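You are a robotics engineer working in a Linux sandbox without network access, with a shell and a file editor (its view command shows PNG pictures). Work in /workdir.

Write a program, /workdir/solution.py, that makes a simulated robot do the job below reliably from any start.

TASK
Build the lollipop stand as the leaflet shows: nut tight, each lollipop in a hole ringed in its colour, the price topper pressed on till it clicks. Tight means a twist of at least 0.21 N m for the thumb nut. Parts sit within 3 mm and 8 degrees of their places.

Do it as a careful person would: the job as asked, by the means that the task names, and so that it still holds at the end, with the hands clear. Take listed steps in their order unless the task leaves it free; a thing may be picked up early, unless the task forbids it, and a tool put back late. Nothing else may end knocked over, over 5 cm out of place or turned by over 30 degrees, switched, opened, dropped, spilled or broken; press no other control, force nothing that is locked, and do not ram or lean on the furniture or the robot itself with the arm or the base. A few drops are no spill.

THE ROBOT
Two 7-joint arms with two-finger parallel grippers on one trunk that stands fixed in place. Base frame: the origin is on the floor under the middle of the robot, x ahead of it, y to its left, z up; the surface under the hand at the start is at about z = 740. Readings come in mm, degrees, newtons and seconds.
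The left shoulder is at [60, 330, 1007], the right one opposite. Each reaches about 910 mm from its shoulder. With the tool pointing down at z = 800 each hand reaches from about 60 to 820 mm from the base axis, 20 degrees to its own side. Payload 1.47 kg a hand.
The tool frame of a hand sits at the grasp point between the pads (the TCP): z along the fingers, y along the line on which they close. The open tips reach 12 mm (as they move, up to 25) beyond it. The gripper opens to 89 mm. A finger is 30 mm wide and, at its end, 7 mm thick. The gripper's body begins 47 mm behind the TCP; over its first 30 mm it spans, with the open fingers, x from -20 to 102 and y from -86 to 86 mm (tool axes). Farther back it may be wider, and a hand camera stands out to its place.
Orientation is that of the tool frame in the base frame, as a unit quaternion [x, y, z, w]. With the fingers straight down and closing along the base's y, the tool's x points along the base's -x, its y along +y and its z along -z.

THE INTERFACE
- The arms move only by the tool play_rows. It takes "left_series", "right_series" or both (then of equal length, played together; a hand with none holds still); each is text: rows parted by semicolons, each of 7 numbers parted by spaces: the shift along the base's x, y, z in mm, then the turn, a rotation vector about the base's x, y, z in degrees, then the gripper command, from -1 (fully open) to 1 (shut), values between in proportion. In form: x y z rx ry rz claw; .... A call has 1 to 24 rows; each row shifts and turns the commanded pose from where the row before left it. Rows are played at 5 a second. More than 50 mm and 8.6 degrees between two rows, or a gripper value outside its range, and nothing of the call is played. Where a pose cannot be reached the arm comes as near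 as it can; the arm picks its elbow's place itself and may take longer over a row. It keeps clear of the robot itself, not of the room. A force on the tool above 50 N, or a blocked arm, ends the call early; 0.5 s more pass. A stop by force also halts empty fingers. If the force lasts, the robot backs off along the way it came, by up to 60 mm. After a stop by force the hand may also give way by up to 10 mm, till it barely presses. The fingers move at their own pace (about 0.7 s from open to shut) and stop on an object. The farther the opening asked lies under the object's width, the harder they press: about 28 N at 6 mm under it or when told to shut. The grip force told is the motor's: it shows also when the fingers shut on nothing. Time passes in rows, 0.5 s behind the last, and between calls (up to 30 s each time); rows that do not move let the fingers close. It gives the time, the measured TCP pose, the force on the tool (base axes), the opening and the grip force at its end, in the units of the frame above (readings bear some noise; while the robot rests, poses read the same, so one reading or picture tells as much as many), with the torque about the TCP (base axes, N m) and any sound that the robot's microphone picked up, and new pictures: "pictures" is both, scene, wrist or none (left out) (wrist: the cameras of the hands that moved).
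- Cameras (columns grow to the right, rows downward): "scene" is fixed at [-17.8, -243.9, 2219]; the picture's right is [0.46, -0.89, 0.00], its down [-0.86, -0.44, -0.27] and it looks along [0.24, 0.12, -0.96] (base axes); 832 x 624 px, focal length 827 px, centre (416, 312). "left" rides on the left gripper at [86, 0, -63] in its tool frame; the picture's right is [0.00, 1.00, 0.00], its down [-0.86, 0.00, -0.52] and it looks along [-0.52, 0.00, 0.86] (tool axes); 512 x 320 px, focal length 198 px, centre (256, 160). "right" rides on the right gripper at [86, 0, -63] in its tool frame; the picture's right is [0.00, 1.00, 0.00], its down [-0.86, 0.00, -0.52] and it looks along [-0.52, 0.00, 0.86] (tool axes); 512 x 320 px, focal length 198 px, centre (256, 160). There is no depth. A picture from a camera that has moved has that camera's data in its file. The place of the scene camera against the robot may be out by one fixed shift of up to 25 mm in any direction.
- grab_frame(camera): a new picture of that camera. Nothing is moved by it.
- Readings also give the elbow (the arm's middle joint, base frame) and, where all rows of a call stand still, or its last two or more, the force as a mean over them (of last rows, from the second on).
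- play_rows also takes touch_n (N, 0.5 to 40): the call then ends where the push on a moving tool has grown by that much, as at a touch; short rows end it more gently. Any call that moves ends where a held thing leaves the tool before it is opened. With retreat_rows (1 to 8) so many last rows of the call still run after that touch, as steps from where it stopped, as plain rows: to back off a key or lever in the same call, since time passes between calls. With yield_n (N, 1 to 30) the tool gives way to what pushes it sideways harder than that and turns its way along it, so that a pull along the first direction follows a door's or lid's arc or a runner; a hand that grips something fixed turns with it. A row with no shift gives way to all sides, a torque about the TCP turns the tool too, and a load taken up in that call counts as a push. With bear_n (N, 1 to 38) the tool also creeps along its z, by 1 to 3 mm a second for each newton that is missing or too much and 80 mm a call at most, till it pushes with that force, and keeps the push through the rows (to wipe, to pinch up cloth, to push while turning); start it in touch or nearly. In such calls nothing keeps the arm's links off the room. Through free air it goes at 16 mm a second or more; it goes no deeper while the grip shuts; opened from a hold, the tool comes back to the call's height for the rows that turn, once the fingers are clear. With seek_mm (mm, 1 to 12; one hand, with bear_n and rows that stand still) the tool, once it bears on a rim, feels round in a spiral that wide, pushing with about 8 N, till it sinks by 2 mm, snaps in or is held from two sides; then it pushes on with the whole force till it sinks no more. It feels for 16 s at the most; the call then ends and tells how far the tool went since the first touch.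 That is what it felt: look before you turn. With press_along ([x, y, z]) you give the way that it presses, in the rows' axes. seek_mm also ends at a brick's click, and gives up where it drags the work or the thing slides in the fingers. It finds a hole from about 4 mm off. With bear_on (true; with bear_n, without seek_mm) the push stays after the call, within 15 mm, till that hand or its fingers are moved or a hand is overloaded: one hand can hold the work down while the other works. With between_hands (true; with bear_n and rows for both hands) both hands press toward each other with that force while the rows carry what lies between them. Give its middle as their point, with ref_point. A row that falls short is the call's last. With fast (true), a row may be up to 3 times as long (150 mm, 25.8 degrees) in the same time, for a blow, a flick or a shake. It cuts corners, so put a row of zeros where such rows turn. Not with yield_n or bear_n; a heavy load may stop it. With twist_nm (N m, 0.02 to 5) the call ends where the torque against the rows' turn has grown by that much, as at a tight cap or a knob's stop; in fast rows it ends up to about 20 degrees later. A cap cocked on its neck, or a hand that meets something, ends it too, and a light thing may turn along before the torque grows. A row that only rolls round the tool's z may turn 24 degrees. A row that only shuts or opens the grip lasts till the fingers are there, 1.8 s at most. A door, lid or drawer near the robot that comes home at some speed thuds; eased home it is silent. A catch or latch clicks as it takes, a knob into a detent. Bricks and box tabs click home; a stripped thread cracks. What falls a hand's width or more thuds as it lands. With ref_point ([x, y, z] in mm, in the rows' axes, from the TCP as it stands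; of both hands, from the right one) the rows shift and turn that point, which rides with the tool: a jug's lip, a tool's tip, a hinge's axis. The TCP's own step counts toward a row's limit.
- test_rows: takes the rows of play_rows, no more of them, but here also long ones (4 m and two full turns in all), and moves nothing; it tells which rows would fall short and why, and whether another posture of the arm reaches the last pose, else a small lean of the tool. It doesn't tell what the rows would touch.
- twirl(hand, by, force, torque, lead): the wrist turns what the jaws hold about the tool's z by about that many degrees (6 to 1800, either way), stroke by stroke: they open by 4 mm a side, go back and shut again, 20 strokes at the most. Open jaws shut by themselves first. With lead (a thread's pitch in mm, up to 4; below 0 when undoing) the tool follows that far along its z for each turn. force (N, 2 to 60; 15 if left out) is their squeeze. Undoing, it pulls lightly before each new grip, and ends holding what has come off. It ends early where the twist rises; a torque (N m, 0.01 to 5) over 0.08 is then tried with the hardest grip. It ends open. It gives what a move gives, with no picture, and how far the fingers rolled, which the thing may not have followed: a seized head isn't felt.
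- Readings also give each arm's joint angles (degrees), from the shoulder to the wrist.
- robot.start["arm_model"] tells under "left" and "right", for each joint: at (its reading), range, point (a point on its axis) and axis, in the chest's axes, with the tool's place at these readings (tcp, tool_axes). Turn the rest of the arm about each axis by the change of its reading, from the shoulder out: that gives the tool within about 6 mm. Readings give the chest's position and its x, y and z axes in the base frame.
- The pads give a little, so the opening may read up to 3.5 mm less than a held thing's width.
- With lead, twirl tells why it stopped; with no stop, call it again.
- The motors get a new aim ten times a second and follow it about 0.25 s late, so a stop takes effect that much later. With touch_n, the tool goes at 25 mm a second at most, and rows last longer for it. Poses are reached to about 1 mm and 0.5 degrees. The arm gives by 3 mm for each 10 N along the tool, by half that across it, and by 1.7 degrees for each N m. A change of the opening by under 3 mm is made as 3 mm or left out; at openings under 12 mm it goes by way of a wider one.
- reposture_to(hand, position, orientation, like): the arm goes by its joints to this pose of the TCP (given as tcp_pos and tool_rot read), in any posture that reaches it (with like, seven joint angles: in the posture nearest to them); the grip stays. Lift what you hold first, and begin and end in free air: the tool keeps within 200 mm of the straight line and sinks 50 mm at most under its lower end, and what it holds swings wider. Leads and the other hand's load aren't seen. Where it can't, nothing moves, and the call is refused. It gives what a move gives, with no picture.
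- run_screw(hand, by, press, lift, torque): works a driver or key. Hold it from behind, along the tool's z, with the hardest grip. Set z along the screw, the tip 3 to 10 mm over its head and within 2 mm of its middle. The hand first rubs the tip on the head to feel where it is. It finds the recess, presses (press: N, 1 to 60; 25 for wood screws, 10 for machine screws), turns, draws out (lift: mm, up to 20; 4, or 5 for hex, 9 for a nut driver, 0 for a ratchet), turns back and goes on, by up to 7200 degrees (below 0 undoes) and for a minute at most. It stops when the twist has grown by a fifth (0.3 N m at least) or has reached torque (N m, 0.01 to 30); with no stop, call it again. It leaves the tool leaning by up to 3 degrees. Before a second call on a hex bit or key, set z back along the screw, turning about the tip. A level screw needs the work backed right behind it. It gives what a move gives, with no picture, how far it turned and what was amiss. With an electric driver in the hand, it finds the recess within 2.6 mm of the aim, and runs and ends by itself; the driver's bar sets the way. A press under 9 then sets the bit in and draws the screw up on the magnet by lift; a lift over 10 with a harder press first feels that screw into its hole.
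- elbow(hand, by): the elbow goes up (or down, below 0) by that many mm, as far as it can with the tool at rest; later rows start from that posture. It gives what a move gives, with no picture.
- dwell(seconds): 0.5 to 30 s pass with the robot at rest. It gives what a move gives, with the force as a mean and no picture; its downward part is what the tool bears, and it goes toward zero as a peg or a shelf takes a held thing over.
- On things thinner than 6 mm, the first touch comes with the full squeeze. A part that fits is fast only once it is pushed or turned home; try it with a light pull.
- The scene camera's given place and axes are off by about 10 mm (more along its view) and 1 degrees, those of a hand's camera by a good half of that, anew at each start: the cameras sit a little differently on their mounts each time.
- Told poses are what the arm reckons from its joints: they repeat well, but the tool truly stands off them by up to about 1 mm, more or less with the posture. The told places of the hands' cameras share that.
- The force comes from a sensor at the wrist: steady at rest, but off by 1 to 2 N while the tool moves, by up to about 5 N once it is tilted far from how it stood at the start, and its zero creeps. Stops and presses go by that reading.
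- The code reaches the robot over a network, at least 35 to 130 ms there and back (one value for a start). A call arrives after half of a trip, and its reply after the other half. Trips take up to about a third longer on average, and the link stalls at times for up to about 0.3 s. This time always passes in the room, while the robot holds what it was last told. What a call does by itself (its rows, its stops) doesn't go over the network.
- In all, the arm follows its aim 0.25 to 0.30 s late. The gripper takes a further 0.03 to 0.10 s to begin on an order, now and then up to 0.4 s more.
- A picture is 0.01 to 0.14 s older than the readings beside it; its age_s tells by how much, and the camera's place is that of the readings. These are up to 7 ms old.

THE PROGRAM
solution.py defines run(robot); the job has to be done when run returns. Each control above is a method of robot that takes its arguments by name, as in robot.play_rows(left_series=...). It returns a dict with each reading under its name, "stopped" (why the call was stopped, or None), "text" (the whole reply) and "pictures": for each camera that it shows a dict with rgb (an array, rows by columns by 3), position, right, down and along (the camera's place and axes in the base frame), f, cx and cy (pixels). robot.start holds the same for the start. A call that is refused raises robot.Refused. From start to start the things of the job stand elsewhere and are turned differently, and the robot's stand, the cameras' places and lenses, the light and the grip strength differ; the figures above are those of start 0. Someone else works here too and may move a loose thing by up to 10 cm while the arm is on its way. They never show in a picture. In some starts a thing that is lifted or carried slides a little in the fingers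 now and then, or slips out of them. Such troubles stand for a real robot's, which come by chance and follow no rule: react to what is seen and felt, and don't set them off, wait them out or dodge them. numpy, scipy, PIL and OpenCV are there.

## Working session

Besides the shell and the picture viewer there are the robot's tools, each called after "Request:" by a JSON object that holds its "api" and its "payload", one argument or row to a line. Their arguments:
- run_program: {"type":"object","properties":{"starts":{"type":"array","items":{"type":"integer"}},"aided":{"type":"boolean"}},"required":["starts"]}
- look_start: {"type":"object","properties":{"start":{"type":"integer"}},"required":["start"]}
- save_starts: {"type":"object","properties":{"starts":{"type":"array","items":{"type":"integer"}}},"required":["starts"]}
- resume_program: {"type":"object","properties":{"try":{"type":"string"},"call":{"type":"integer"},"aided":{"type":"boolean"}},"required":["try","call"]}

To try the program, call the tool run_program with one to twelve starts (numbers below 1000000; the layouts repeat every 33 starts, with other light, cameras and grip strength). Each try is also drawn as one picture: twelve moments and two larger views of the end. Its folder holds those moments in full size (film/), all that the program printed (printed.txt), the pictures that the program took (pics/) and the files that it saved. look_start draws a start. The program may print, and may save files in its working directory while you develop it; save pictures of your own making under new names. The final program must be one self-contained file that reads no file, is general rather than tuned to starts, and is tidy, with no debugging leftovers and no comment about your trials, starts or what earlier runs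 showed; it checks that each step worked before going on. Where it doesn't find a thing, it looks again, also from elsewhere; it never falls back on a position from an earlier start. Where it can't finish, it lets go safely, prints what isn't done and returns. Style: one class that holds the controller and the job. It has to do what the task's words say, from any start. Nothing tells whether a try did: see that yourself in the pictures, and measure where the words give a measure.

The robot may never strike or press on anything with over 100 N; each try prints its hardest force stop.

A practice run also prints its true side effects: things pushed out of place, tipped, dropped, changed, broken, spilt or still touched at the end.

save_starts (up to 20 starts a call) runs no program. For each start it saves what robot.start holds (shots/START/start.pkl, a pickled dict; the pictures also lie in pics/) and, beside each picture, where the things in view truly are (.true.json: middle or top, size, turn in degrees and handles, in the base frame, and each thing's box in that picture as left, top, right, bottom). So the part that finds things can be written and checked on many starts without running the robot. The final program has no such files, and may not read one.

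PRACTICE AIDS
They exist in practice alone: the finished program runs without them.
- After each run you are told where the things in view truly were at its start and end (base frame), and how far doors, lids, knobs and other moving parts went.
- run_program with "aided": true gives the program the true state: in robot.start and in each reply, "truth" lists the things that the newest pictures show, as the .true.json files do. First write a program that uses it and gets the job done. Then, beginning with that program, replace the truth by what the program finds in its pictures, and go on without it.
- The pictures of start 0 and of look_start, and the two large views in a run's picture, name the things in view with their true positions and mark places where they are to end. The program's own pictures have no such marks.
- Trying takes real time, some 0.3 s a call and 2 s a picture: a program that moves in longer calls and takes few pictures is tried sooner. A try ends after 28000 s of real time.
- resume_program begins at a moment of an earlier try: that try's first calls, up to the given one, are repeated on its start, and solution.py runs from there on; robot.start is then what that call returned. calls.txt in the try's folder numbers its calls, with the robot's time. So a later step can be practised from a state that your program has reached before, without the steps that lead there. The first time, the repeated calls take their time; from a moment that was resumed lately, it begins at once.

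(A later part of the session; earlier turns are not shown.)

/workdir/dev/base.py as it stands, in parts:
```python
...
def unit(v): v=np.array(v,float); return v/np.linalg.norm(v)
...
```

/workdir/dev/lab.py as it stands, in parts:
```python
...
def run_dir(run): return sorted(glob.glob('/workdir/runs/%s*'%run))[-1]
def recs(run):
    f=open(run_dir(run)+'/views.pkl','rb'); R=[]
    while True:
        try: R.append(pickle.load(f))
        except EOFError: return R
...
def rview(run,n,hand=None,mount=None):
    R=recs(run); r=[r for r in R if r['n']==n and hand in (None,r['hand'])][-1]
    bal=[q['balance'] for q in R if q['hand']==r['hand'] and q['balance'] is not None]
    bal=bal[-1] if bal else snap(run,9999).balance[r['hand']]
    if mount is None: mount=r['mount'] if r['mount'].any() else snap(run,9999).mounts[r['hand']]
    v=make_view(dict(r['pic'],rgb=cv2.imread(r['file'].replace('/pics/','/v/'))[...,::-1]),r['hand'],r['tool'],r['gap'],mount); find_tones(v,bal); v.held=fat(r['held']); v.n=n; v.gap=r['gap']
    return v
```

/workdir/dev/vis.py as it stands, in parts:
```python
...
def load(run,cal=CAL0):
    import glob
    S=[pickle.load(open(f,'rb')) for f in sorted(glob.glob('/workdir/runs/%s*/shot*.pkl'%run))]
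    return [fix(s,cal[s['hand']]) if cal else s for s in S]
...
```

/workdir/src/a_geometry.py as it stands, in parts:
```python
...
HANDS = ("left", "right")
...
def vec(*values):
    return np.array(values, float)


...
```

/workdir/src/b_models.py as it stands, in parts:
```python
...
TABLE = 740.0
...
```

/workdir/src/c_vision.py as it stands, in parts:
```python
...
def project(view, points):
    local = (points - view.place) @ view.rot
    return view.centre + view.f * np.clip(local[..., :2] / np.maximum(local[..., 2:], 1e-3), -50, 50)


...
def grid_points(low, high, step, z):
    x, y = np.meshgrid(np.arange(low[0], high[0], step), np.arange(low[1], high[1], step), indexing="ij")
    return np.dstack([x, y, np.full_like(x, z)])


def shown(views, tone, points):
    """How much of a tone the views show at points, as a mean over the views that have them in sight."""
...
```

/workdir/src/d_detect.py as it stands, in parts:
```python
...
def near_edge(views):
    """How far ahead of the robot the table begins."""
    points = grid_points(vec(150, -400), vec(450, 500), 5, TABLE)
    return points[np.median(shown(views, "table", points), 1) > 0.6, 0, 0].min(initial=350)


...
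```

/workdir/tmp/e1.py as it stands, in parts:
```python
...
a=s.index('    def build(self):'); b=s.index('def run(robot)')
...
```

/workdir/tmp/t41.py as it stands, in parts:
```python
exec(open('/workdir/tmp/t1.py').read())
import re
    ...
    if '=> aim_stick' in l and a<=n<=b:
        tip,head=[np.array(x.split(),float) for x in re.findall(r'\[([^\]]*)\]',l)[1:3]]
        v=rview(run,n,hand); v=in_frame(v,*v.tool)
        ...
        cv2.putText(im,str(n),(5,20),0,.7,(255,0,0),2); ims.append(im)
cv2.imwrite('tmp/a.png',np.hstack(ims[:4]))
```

```bash
cd /workdir && W=130 ./lg 053_start208 738 759 | grep -vE "^ ?\[|test" | head -40; cat > tmp/t42.py <<'E'
import re,glob,collections
C=collections.Counter()
for f in sorted(glob.glob('runs/05[13]*/log.txt')):
    k=0; out=[]
    for l in open(f):
        if l.startswith('# ') :
            if k: out.append(k); C[k]+=1
            k=0
        if '=> aim_stick' in l: k+=1
    print(f[5:-8],''.join(map(str,out)))
print(C)
E
python tmp/t42.py
```

```text
 738 1365.1 r8 touch_n=4 l [537.5,13.4,916.3] g45.1 F[0.1,0.2,-0.2] 
 739 1366.9 r1 l [537.3,13.4,916.6] g24.9 F[-2.3,1.4,0.2] 
 740 1367.9 r1 r [513.3,-36.2,891.3] g26.0 F[-0.2,0.1,-1.1] 
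 741 1369.1 r3 r [496.2,-72.8,935.4] g26.0 F[0.2,0.5,-1.1] 
 743 1373.5 r14 r [306.0,-557.4,1039.5] g26.0 F[-0.2,0.3,-1.1] 
 744 1377.1 reposture_to r0 r [310.0,-559.5,1040.3] g26.0 F[0.0,0.1,-1.2] 
 => hand_over ['yellow[ 0. 0. 15.] az0 el90 s0.69'] cpu1.1
 748 1383.3 r24 l [501.8,179.9,986.5] g24.9 F[0.1,-0.2,-0.6] 
 749 1384.2 r1 [pic] l [501.7,179.8,986.4] g24.9 F[0.2,-0.3,-0.4] 
## aim_stick left [501.4 179.4 858. ] [[ 0.5 -0.9 0. ]
 750 1385.4 r3 [pic] l [489.6,178.0,974.5] g24.9 F[-0.1,0.0,-0.5] 
 => aim_stick hole [501.4 179.4 858. ] tip [-3.8 0.1 92.6] head [-0.9 -0. 10.2] cpu0.1
 751 1386.5 r2 l [502.0,180.5,964.5] g24.9 F[0.3,0.2,-0.5] 
 752 1387.5 r2 l [502.1,180.3,958.3] g24.9 F[-0.2,-0.2,-0.5] 
 753 1388.5 r2 l [502.1,179.3,958.2] g24.9 F[-0.1,-0.5,-0.5] 
 754 1389.6 r2 l [501.5,178.4,958.0] g24.9 F[-0.1,-0.2,-0.3] 
TIGHT 755 insert/plant left nut* 6.4 2/2 ends 20.9 6.4
 755 1392.2 r11 touch_n=3 l [501.1,178.2,940.4] g24.9 F[0.1,-0.5,-0.5] T
 756 1393.2 r1 l [501.1,178.2,940.3] g38.1 F[-0.5,-0.1,-0.8] 
 757 1394.6 r4 [pic] l [500.8,178.4,985.5] g38.1 F[0.2,0.2,-0.6] 
# free_hands @757
 758 1395.6 r1 l [500.8,178.4,985.5] g49.9 F[0.2,0.1,-0.7] 
 759 1396.5 r1 l [500.8,178.4,985.5] g49.9 F[0.1,0.2,-0.5] 
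051_start139 111111111111
051_start200 111111111111
051_start201 111111111111
051_start202 111111111111
051_start203 111211111111
051_start204 1111121211611
051_start206 111111111111
051_start207 111111111111
053_start208 1111111111261
053_start209 111111111211
053_start210 111111111111
053_start211 13
053_start212 111111111112
053_start213 111111111111
053_start214 111111111111
053_start215 111111211111
053_start216 111112111111
053_start217 111111111111
053_start218 111111111111
053_start236 111111111111
Counter({1: 221, 2: 8, 6: 2, 3: 1})
```

```bash
cd /workdir && cat > tmp/t43.py <<'E'
exec(open('/workdir/tmp/t1.py').read())
import re
run=sys.argv[1]; a,b=int(sys.argv[2]),int(sys.argv[3]); hand=sys.argv[4]
L=open(run_dir(run)+'/log.txt').read().split('\n'); n=0; ims=[]; tip=None; prev=''
for l in L:
    m=re.match(r' +(\d+) ',l)
    if m: n=int(m[1])
    if not a<=n<=b: continue
    if '=> aim_stick' in l:
        hole,tip,head=[np.array(x.split(),float) for x in re.findall(r'\[([^\]]*)\]',l)[0:3]]
    if m and '[pic]' in l and 'touch_n=3' in prev and tip is not None:
        try: v=rview(run,n,hand)
        except Exception: continue
        T=v.tool[0]+v.tool[1]@tip; H=v.tool[0]+v.tool[1]@head
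        print(n,'tip-hole',T-hole,'in tool',(T-hole)*vec(1,1,0)@v.tool[1],'stick',unit(T-H))
        land=vec(T[0],T[1],hole[2])
        c=project(v,T); x0,y0=int(c[0])-20,int(c[1])-35; k=8
        im=cv2.resize(np.ascontiguousarray(v.rgb[y0:y0+70,x0:x0+40,::-1]),None,fx=k,fy=k,interpolation=cv2.INTER_CUBIC)
        for p,col in ((T,(255,0,0)),(land,(0,0,255)),(hole,(0,255,0))):
            q=(project(v,p)-(x0,y0)+.5)*k; cv2.circle(im,(int(q[0]),int(q[1])),3,col,-1)
        cv2.putText(im,str(n),(5,20),0,.7,(255,0,0),2); ims.append(im)
    if m: prev=l
cv2.imwrite('tmp/a.png',np.hstack(ims[:5]))
E
python tmp/t43.py 053_start208 660 705 right
```

```text
667 tip-hole [-0.26 -0.85 35.98] in tool [-0.03  0.89 -0.02] stick [ 0.  0. -1.]
674 tip-hole [ 0.04  0.02 26.32] in tool [ 0.03 -0.03  0.01] stick [ 0.  0. -1.]
681 tip-hole [ 1.57 -0.35 28.91] in tool [ 1.55 -0.07  0.43] stick [ 0.    0.01 -1.  ]
688 tip-hole [-2.53  0.99 28.38] in tool [-2.58 -0.31 -0.78] stick [-0.  0. -1.]
695 tip-hole [ 2.86 -0.93 27.69] in tool [2.87 0.17 0.9 ] stick [ 0.  0. -1.]
```

View /workdir/tmp/a.png

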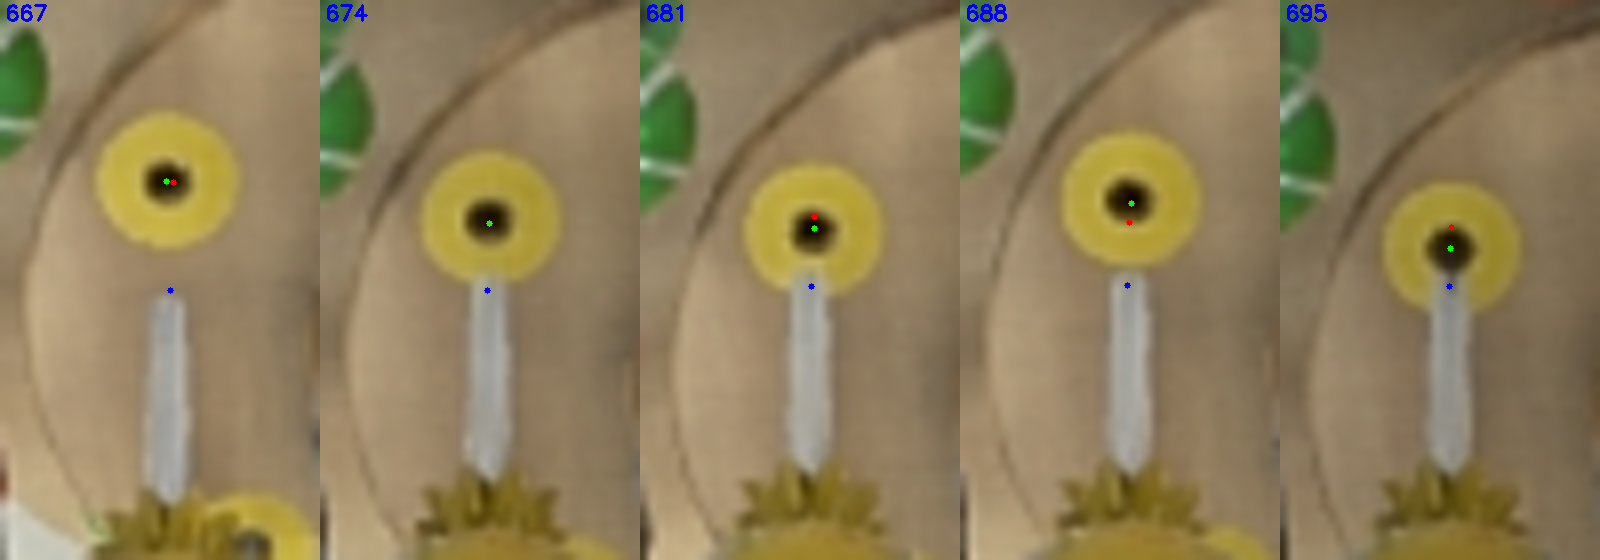

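```bash
cd /workdir; python tmp/t43.py 051_start204 650 705 right
```

```text
664 tip-hole [-0.5   0.56 28.76] in tool [-0.67  0.34 -0.01] stick [-0.01  0.01 -1.  ]
671 tip-hole [-1.09  0.19 27.  ] in tool [-0.47  1.   -0.06] stick [-0.01  0.01 -1.  ]
678 tip-hole [-0.24 -1.88 26.99] in tool [1.75 0.72 0.05] stick [-0.01  0.   -1.  ]
685 tip-hole [-1.45  2.2  26.81] in tool [-2.5   0.83  0.02] stick [-0.01  0.01 -1.  ]
692 tip-hole [ 0.38 -2.94 27.13] in tool [ 2.94  0.4  -0.01] stick [-0.01  0.01 -1.  ]
```

View /workdir/tmp/a.png

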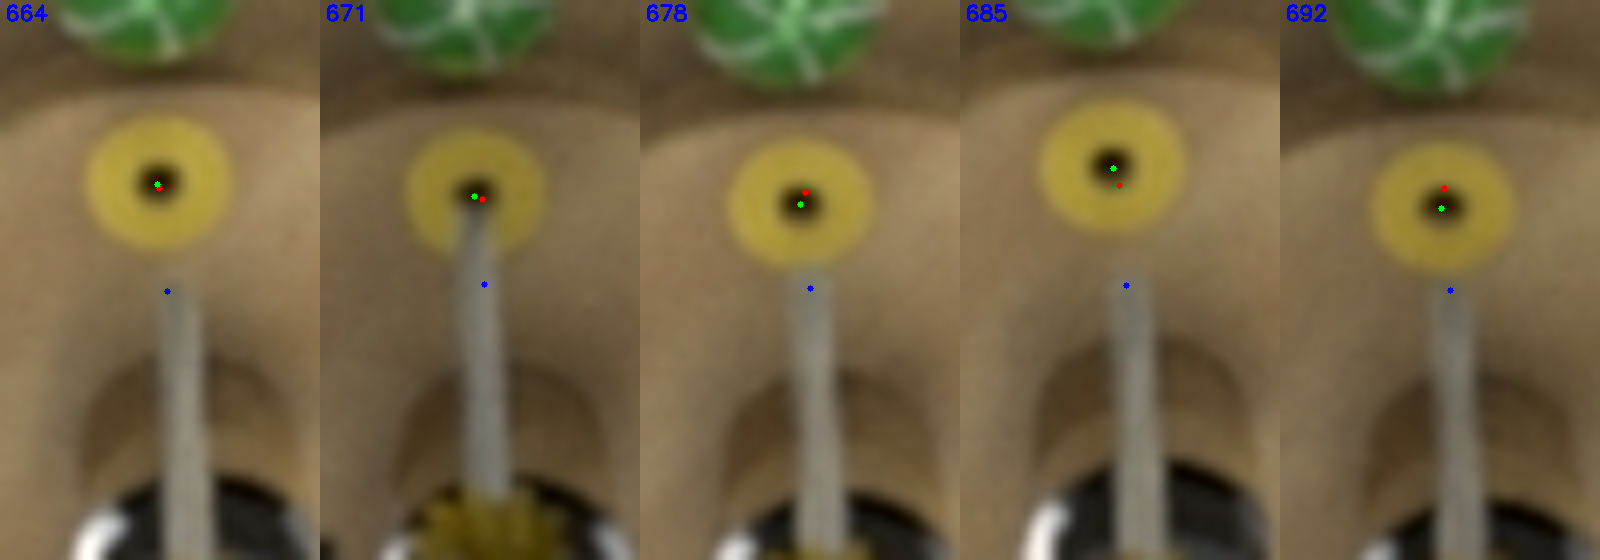

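```bash
cd /workdir && grep -n "WHOLE_TABLE =" src/*.py; grep -n "def near_edge" -A14 src/*.py | cut -d- -f3-; ls shots | head -40 | tr '\n' ' '; python - <<'E'
import cv2,json,numpy as np
ims=[]
for f in ['runs/053_start211/pics/000_scene.png','start0/pics/000_scene.png']:
    im=cv2.imread(f); p=json.load(open(f.replace('.png','.json')))
    def pr(P):
        d=np.array(P)-p['position']; z=d@p['along']; return int(p['cx']+p['f']*(d@p['right'])/z),int(p['cy']+p['f']*(d@p['down'])/z)
    for x in (330,700):
        for y in (-480,0,500,600,700): cv2.circle(im,pr((x,y,740)),3,(255,0,0),-1)
    cv2.circle(im,pr((546,650,740)),5,(0,0,255),1)
    ims.append(im)
cv2.imwrite('tmp/a.png',np.hstack(ims))
E
```

```text
src/d_detect.py:5:WHOLE_TABLE = (vec(140, -740), vec(1040, 860))
src/d_detect.py:24:def near_edge(views):
    """How far ahead of the robot the table begins."""
    points = grid_points(vec(150, -400), vec(450, 500), 5, TABLE)
    return points[np.median(shown(views, "table", points), 1) > 0.6, 0, 0].min(initial=350)


def blanked(views, things):
    """The views, with the tones of these things wiped out."""
    copies = []
    for view in views:
        tones = {tone: layer.copy() for tone, layer in view.tones.items()}
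        for thing in things:
            printed = thing.kind in ("leaflet", "topper")
            for part, points, _ in outline(view, thing):
                for tone in (*COLOURS, "wood", "black", "pale") if printed else (part.tone,):
0 1 10 11 12 13 14 15 16 17 18 19 2 20 21 22 23 24 25 26 27 28 29 3 30 31 32 33 34 35 36 4 5 6 7 8 9 
```

View /workdir/tmp/a.png

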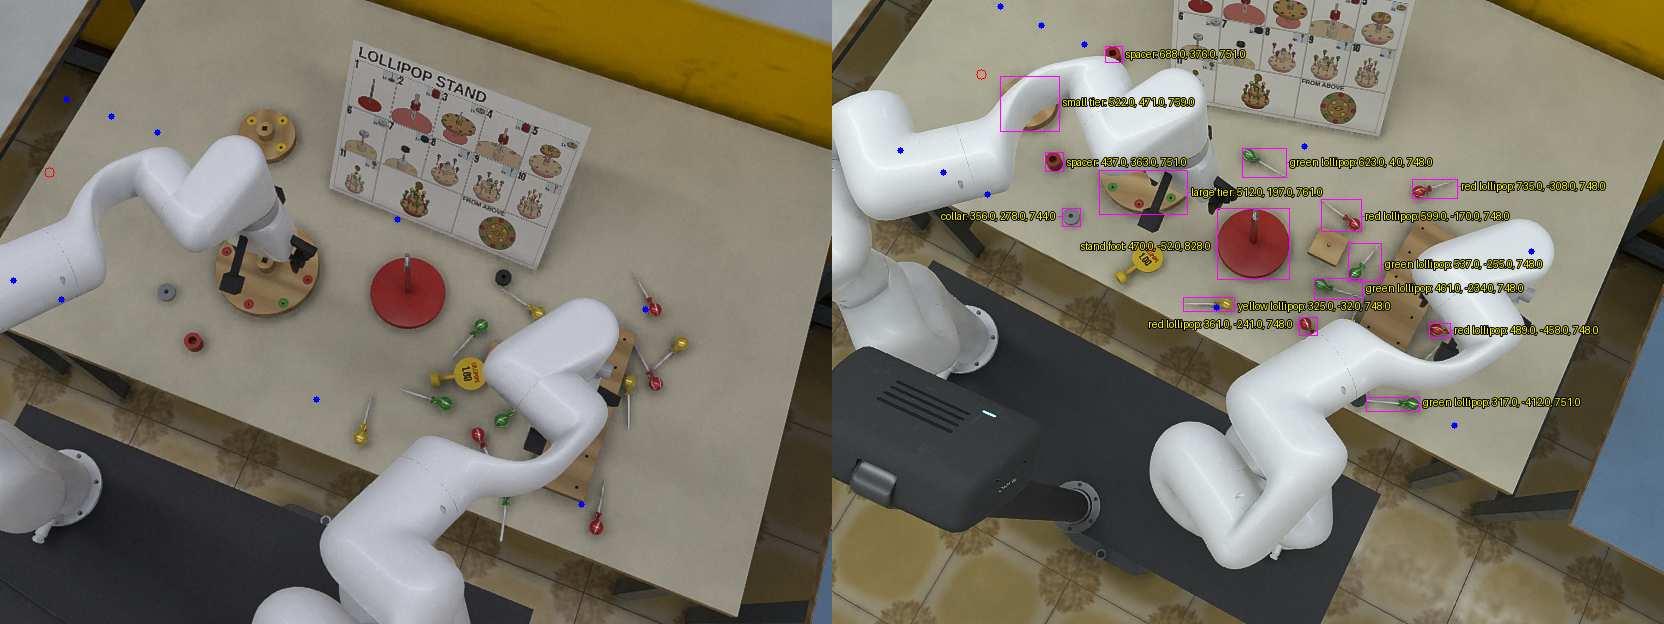

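```bash
cd /workdir && sed -n 1,28p src/d_detect.py; grep -n "edge" src/*.py | cut -c1-170; grep -n "def shown" -A12 src/c_vision.py; grep -n "def gripper_boxes" -A16 src/b_models.py; cat dev/lab.py | cut -c1-200
```

```text
# ---------------------------------------------------------- finding things

WHOLE_TABLE = (vec(140, -740), vec(1040, 860))

# How each kind is searched for: its tone, the heights and outline at which that shows, and the turns to try.
SEARCH = {
    "foot": ("red", [9], polygon(66), [0]),
    "large tier": ("wood", [14], polygon(91), [0]),
    "block": ("wood", [20], oblong(310, 95), range(0, 180, 4)),
    "leaflet": ("pale", [2], oblong(50, 416) + 25 * EX, range(-60, 61, 3)),
    "small tier": ("wood", [14], polygon(55), [0]),
    "peg block": ("wood", [9], oblong(58, 58), range(0, 90, 10)),
    "topper": ("yellow", [5, 16, 28, SIGN], polygon(26), [0]),
    "spacer": ("red", [16], polygon(14), [0]),
    "nut": ("black", [10], polygon(13), [0]),
    "collar": ("pale", [9], polygon(15), [0]),
    **{colour: (colour, [HEAD, 24, 35], polygon(11), [0]) for colour in COLOURS},
}
COUNTS = {**dict.fromkeys(SEARCH, 1), "spacer": 2, **dict.fromkeys(COLOURS, 4)}


def near_edge(views):
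    """How far ahead of the robot the table begins."""
    points = grid_points(vec(150, -400), vec(450, 500), 5, TABLE)
    return points[np.median(shown(views, "table", points), 1) > 0.6, 0, 0].min(initial=350)

src/b_models.py:15:def prism_edges(corners, low, high, spacing, bevel=(0, 0)):
src/b_models.py:16:    """Points on a convex prism's edges, with the edge's direction and the normals of the faces that meet there.
src/b_models.py:18:    A bevel cuts the top edge back by its width and height."""
src/b_models.py:37:    edges = prism_edges(corners, low, high, spacing, bevel) @ axes.T
src/b_models.py:38:    edges[0] += at
src/b_models.py:39:    return SimpleNamespace(tone=tone, trust=trust, edges=lambda eye: edges)
src/b_models.py:49:    circle = prism_edges(polygon(radius, 36), 0, 0, 5)
src/b_models.py:51:    def edges(eye):
src/b_models.py:56:    return SimpleNamespace(tone=tone, trust=1.0, edges=edges)
src/c_vision.py:127:        points, along, face, other = part.edges(eye)
src/c_vision.py:135:def find_edges(view, tone, points, out, reach):
src/c_vision.py:160:def edge_rows(thing, reach):
src/c_vision.py:161:    """For each part and view of a thing: the edges' offsets, and their change with the thing's and the camera's pose."""
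src/c_vision.py:168:                offset, good, slope = find_edges(view, part.tone, points[seen], out[seen], reach)
src/c_vision.py:176:    """Moves things, each as far as its slack allows, so that their outlines lie on the edges in their views.
src/c_vision.py:179:    the share of its outline in sight that lies on an edge."""
src/c_vision.py:188:            for hand, offset, trust, scale, by_thing, by_mount in edge_rows(thing, reach):
src/d_detect.py:24:def near_edge(views):
src/d_detect.py:103:    The stick dips under the table's top only beyond its edge."""
src/d_detect.py:122:def drooping(thing, edge):
src/d_detect.py:123:    """A thing as it truly lies: a lollipop's stick that reaches out over the table's edge rests on it, and slopes more steeply."""
src/d_detect.py:125:    run = (thing.place[0] - edge) / max(-heading(azimuth(way))[0], 0.01)
src/d_detect.py:236:    """The turn of the square post, from where its upright edges show."""
src/d_detect.py:246:        edges = np.sqrt(norm(shades[6:] - shades[:-6]) + 0.01).mean(1)
src/d_detect.py:251:        strength = np.interp(at + offsets[:, None, None], lateral[3:-3], edges) - np.median(edges)
src/e_planning.py:291:def meeting(arms, giver, held, taking, solid, edge):
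src/e_planning.py:292:    """The giving hand's pose at which both arms meet easily: low over a free part of the table, and far from its edge."""
src/e_planning.py:295:    options = [(vec(x, y, z), skew) for x in edge + vec(70, 130, 190, 250, 310) for y in range(-250, 301, 50)
src/e_planning.py:299:    costs = np.array([(z - 860) / 90 + ((edge + 310 - x) / 80) ** 2 + (y / 300) ** 2 + abs(skew) / 40
src/e_planning.py:342:def free_spot(arms, hand, users, held, tool, gap, solid, axis, edge):
src/e_planning.py:348:    spots = grid_points(vec(max(edge + 60, 330) + min(size, 70), -480), vec(700, 700), 20, height).reshape(-1, 3)
src/m_motion.py:42:        self.edge = None
src/n_seeing.py:75:        self.edge = near_edge(views)
src/n_seeing.py:105:            found = [drooping(t, self.edge) for t in found]
src/n_seeing.py:139:            found = [altered(drooping(t, self.edge), views=[]) for t in found if t.stick > 0.12]
src/o_handling.py:111:        pose = free_spot(self.arms, hand, users or [hand], held, self.pose(hand), gap, solid, self.stack[0].place, self.edge)
src/o_handling.py:137:        giving = meeting(self.arms, giver, held, taking, self.solid(), self.edge)
111:def shown(views, tone, points):
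112-    """How much of a tone the views show at points, as a mean over the views that have them in sight."""
113-    total, count = np.zeros(points.shape[:-1], np.float32), 0.0
114-    for view in views:
115-        pixels = project(view, points)
116-        clear = sample(view.clear, pixels)
117-        total, count = total + clear * sample(view.tones[tone], pixels), count + clear
118-    return np.float32(total / np.maximum(count, 0.7))
119-
120-
121-# ---------------------------------------------------------- fitting models
122-
123-def outline(view, thing):
189:def gripper_boxes(gap):
190-    """Boxes round the gripper, in the tool frame, each as its low and its high corner."""
191-    inner, tip = gap / 2, tip_reach(gap)
192-    finger = [((-15, inner, tip - 12), (15, inner + 7, tip)),
193-              ((-15, inner, tip - 34), (15, inner + 13.5, tip - 12)),
194-              ((-16, inner, tip - 52), (16, inner + 24, tip - 34)),
195-              ((-19, inner, -75), (19, min(inner + 52, 86), tip - 52))]
196-    mirrored = [((low[0], -high[1], low[2]), (high[0], -low[1], high[2])) for low, high in finger]
197-    body = [((-21, -53, -80), (36, 53, -47)), ((-30, -55, -115), (38, 55, -80)), ((-45, -55, -260), (45, 55, -115)),
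198-            ((-58, -17, -119), (-30, 17, -81)), ((36, -17, -125), (90, 17, -85)), ((71, -18, -97), (113, 18, -60))]
199-    return np.array(finger + mirrored + body, float)
import pickle,glob,time,sys
for _f in sorted(glob.glob('/workdir/src/[a-l]_*.py')): exec(compile(open(_f).read(),_f,'exec'))
np.set_printoptions(precision=2,suppress=True,linewidth=170)
def rec_view(p,mount=np.zeros(6)):
    h=p['hand']; st=p['st']
    return make_view(p,h,(np.array(st[h+'_tcp_pos']),Rotation.from_quat(st[h+'_tool_rot']).as_matrix()),st[h+'_finger_gap'],mount)
def load_survey(s):
    D=pickle.load(open(sorted(glob.glob(f'/workdir/runs/01[5-7]_start{s}/views.pkl'))[-1],'rb'))
    V=[rec_view(p) for p in D['views']]
    bal={h:table_colour([v for v in V[:12] if v.hand==h]) for h in HANDS}
    for v in V: find_tones(v,bal[v.hand])
    return V,D
def draw(view,things,scale=1,extra=None):
    im=cv2.resize(view.rgb.clip(0,255).astype(np.uint8),None,fx=scale,fy=scale,interpolation=cv2.INTER_CUBIC)
    for t in things:
        for tone,pts,out in outline(view,t):
            for q in ((project(view,pts)+0.5)*scale-0.5):
                if 0<=q[0]<im.shape[1]-1 and 0<=q[1]<im.shape[0]-1: im[int(round(q[1])),int(round(q[0]))]=(0,0,255)
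        if getattr(t,'kind','') in ('red','green','yellow'):
            a,b=((project(view,t.place+np.outer([60,82.5],t.rot[:,2]))+0.5)*scale-0.5).round().astype(int)
            cv2.line(im,tuple(map(int,a)),tuple(map(int,b)),(255,0,255),1)
    if extra is not None:
        for q in ((project(view,extra)+0.5)*scale-0.5):
            if 0<=q[0]<im.shape[1]-1 and 0<=q[1]<im.shape[0]-1: im[int(round(q[1])),int(round(q[0]))]=(255,0,255)
    return im
def crop(view,things,point,mm,size=300,extra=None):
    c=project(view,point); d=((point-view.place)@view.rot)[2]; sc=size/(2*mm*view.f/d)
    M=np.array([[sc,0,size/2-sc*c[0]],[0,sc,size/2-sc*c[1]]]); im=cv2.warpAffine(np.float32(view.rgb),M,(size,size),flags=cv2.INTER_CUBIC).clip(0,255).astype(np.uint8)
    def dots(P,col):
        for q in project(view,P)*sc+M[:,2]:
            if 0<=q[0]<size-1 and 0<=q[1]<size-1: im[int(q[1]):int(q[1])+2,int(q[0]):int(q[0])+2]=col
    for t in things:
        for tone,pts,out in outline(view,t): dots(pts,(0,0,255))
        if getattr(t,'kind','') in ('red','green','yellow'): dots(t.place+np.outer([30,45,60,82.5],t.rot[:,2]),(255,0,255))
    if extra is not None: dots(extra,(0,255,255))
    return im
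def sheet(ims,cols,f='/workdir/tmp/a.png'):
    ims=list(ims); ims+= [np.zeros_like(ims[0])]*(-len(ims)%cols)
    cv2.imwrite(f,np.vstack([np.hstack(ims[i:i+cols]) for i in range(0,len(ims),cols)])[...,::-1])
def edge_cost(views,t,reach=3):
    E=[];n=0
    for v in views:
        for part,p,o in outline(v,t):
            ok=visible(v,p)
            if ok.sum()<3: continue
            off,good,sl=find_edges(v,part.tone,p[ok],o[ok],reach); E.append(off[good]/norm(sl[good]))
    return np.concatenate(E)
def solve_dims(views,t,build,d,refit,reach=4,n=6):
    d=np.array(d,float)
    def cost(d):
        t.parts=build(d); e=edge_cost(views,t,reach); return np.mean(np.log1p((e/0.8)**2))
    from scipy.optimize import minimize
    for it in range(n):
        d=minimize(cost,d,method='Nelder-Mead',options=dict(maxfev=25*len(d),initial_simplex=np.vstack([d,d+1.5*np.eye(len(d))]))).x
        c=cost(d); refit()
    return d,c
CAL0={'left':np.array([-1.09,2.97,12.08,.624,-.082,.589]),'right':np.array([2.8,1.6,5.35,.11,-.353,.275])}
def load_shots(run):
    V=[]
    for f in sorted(glob.glob('/workdir/runs/%s*/shot*.pkl'%run)):
        p=pickle.load(open(f,'rb')); v=rec_view(p,CAL0[p['hand']]); v.tag=p['tag']; mount_view(v,CAL0[v.hand]); V.append(v)
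    for h in HANDS:
        W=[v for v in V if v.hand==h]
        if W:
            bal=table_colour(W)
            for v in W: find_tones(v,bal)
    return V
def found_pts(v,t,reach=3):
    E=[]
    for part,p,o in outline(v,t):
        ok=visible(v,p)
        if ok.sum()<3: continue
        off,good,sl=find_edges(v,part.tone,p[ok],o[ok],reach); n=sl.copy(); sc=norm(n[:,:2]); n[:,2]=0
        E.append((p[ok]+(off/sc**2)[:,None]*n@v.rot.T)[good])
    return np.concatenate(E) if E else None
VERBOSE=False
CALIBRATING=('foot','large tier','small tier','block','spacer','collar','nut')
def survey(V):
    m={h:np.zeros(6) for h in HANDS}
    big=detect(V,('foot','large tier','block'),WHOLE_TABLE,rough=True)
    for t in big: t.views=V
    fit(big,(14,8,5,3,2),m)
    T=big+detect(V,[k for k in SEARCH],WHOLE_TABLE,big)
    fit([t for t in T if t.kind in CALIBRATING],(3,2),m)
    for t in T:
        if t.kind in COLOURS: fit_lollipop(t,(3,2))
        elif t.kind not in CALIBRATING: fit([t],(3,2))
    return T,m
def compare(T,truth):
    out=[]; seen=set()
    for t in truth:
        k={'stand foot':'foot','thumb nut':'nut','price topper':'topper'}.get(t['name'],t['name'].replace(' lollipop','')); c=vec(*t['centre'])
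        P=[x.place+35*x.rot[:,2] if k in COLOURS else x.place+UP*t['size'][2]/2 for x in T if x.kind==k]
        if not P: out.append((k,'MISSING')); continue
        i=np.argmin(norm(np.array(P)-c)); e=P[i]-c
        if norm(e)>3: out.append((k,c.astype(int).tolist(),e.round(1).tolist()))
    return out

def fat(d): return None if d is None else altered(make_thing(d['kind'],d['place'],d['rot']),**{k:v for k,v in d.items() if k!='kind'})
def run_dir(run): return sorted(glob.glob('/workdir/runs/%s*'%run))[-1]
def recs(run):
    f=open(run_dir(run)+'/views.pkl','rb'); R=[]
    while True:
        try: R.append(pickle.load(f))
        except EOFError: return R
def snap(run,n):
    fs=sorted(glob.glob(run_dir(run)+'/snap*.pkl')); f=[f for f in fs if int(f[-8:-4])<=n][-1]; S=pickle.load(open(f,'rb'))
    return SimpleNamespace(n=S['n'],loose=[fat(t) for t in S['loose']],stack=[fat(t) for t in S['stack']],planted={k:fat(t) for k,t in S['planted'].items()},raw=S,**S['plain'])
def rview(run,n,hand=None,mount=None):
    R=recs(run); r=[r for r in R if r['n']==n and hand in (None,r['hand'])][-1]
    bal=[q['balance'] for q in R if q['hand']==r['hand'] and q['balance'] is not None]
    bal=bal[-1] if bal else snap(run,9999).balance[r['hand']]
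    if mount is None: mount=r['mount'] if r['mount'].any() else snap(run,9999).mounts[r['hand']]
    v=make_view(dict(r['pic'],rgb=cv2.imread(r['file'].replace('/pics/','/v/'))[...,::-1]),r['hand'],r['tool'],r['gap'],mount); find_tones(v,bal); v.held=fat(r['held']); v.n=n; v.gap=r['gap']
    return v
```

```bash
cd /workdir && cat > tmp/t44.py <<'E'
exec(open('/workdir/tmp/t1.py').read())
import os,re
def side_edges(views):
    points = grid_points(vec(400, -900), vec(800, 900), 10, TABLE)
    bare = points[0, np.median(shown(views, "table", points), 0) > 0.6, 1]
    return bare.min(initial=-500), bare.max(initial=500), np.median(shown(views, "table", points), 0)
seen={}
for d in sorted(glob.glob('/workdir/runs/0[45]*'))[::-1]:
    s=int(d.split('start')[1])
    if s%33 in seen or not os.path.exists(d+'/v/002_left.png'): continue
    seen[s%33]=d
rows=[]
for k in sorted(seen):
    run=os.path.basename(seen[k])
    V=[rview(run,n,h) for n in range(2,8) for h in HANDS]
    a,b,m=side_edges(V); print(k,run[4:],near_edge(V),a,b,b-a,end=' | '); rows.append(m)
cv2.imwrite('tmp/a.png',cv2.resize(np.array(rows)*255,None,fx=6,fy=8,interpolation=0))
E
python tmp/t44.py
```

```text
0 start132 275.0 -660.0 760.0 1420.0 | 1 start133 225.0 -660.0 760.0 1420.0 | 2 start200 275.0 -660.0 760.0 1420.0 | 3 start201 325.0 -710.0 710.0 1420.0 | 4 start202 325.0 -710.0 710.0 1420.0 | 5 start236 225.0 -610.0 810.0 1420.0 | 6 start204 275.0 -770.0 660.0 1430.0 | 7 start139 225.0 -660.0 760.0 1420.0 | 8 start206 225.0 -510.0 840.0 1350.0 | 9 start207 225.0 -510.0 850.0 1360.0 | 10 start208 225.0 -560.0 850.0 1410.0 | 11 start209 225.0 -510.0 850.0 1360.0 | 12 start210 275.0 -660.0 760.0 1420.0 | 13 start211 275.0 -760.0 780.0 1540.0 | 14 start212 225.0 -560.0 840.0 1400.0 | 15 start213 325.0 -660.0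 760.0 1420.0 | 16 start214 225.0 -710.0 710.0 1420.0 | 17 start215 325.0 -610.0 810.0 1420.0 | 18 start216 275.0 -510.0 840.0 1350.0 | Traceback (most recent call last):
  File "/workdir/tmp/t44.py", line 15, in <module>
    V=[rview(run,n,h) for n in range(2,8) for h in HANDS]
       ~~~~~^^^^^^^^^
  File "<string>", line 110, in rview
IndexError: list index out of range
```

View /workdir/tmp/a.png

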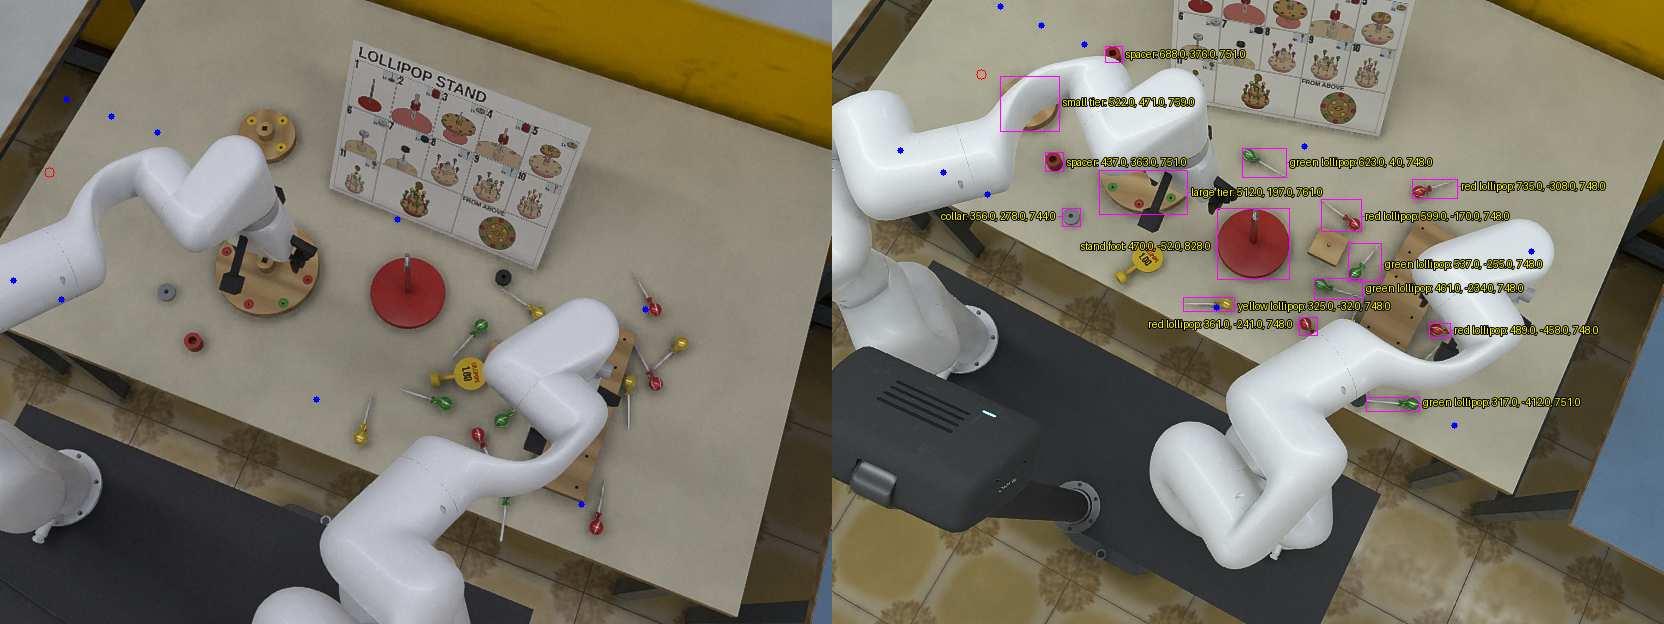

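```bash
cd /workdir && cat > tmp/t44.py <<'E'
exec(open('/workdir/tmp/t1.py').read())
import os,re
def side_edges(views):
    points = grid_points(vec(360, -900), vec(900, 900), 10, TABLE)
    m=np.percentile(shown(views, "table", points), 80, 0)
    beyond = points[0, m < 0.6, 1]
    return beyond[beyond < 0].max(initial=-900), beyond[beyond > 0].min(initial=900), m
seen={}
for d in sorted(glob.glob('/workdir/runs/0[45]*'))[::-1]:
    s=int(d.split('start')[1])
    if s%33 in seen or not os.path.exists(d+'/v/003_left.png'): continue
    seen[s%33]=d
rows=[]
for k in sorted(seen):
    run=os.path.basename(seen[k])
    V=[rview(run,r['n'],r['hand']) for r in recs(run)[:12]]
    a,b,m=side_edges(V); print(k,int(a),int(b),end=' | '); rows.append(m)
cv2.imwrite('tmp/b.png',cv2.resize(np.array(rows)*255,None,fx=6,fy=8,interpolation=0))
E
python tmp/t44.py
```

```text
0 -670 770 | 1 -670 770 | 2 -670 770 | 3 -720 720 | 4 -720 250 | 5 -620 820 | 6 -780 670 | 7 -670 770 | 8 -520 900 | 9 -520 900 | 10 -570 870 | 11 -520 900 | 12 -670 770 | 13 -770 670 | 14 -570 870 | 15 -670 780 | 16 -720 720 | 17 -620 820 | 18 -520 900 | 19 -520 900 | 20 -720 720 | 23 -570 870 | 26 -720 720 | 27 -620 820 | 29 -670 770 | 30 -670 770 | 31 -520 900 | 32 -520 900 | [ WARN:0@7.938] global loadsave.cpp:1063 imwrite_ Unsupported depth image for selected encoder is fallbacked to CV_8U.
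```

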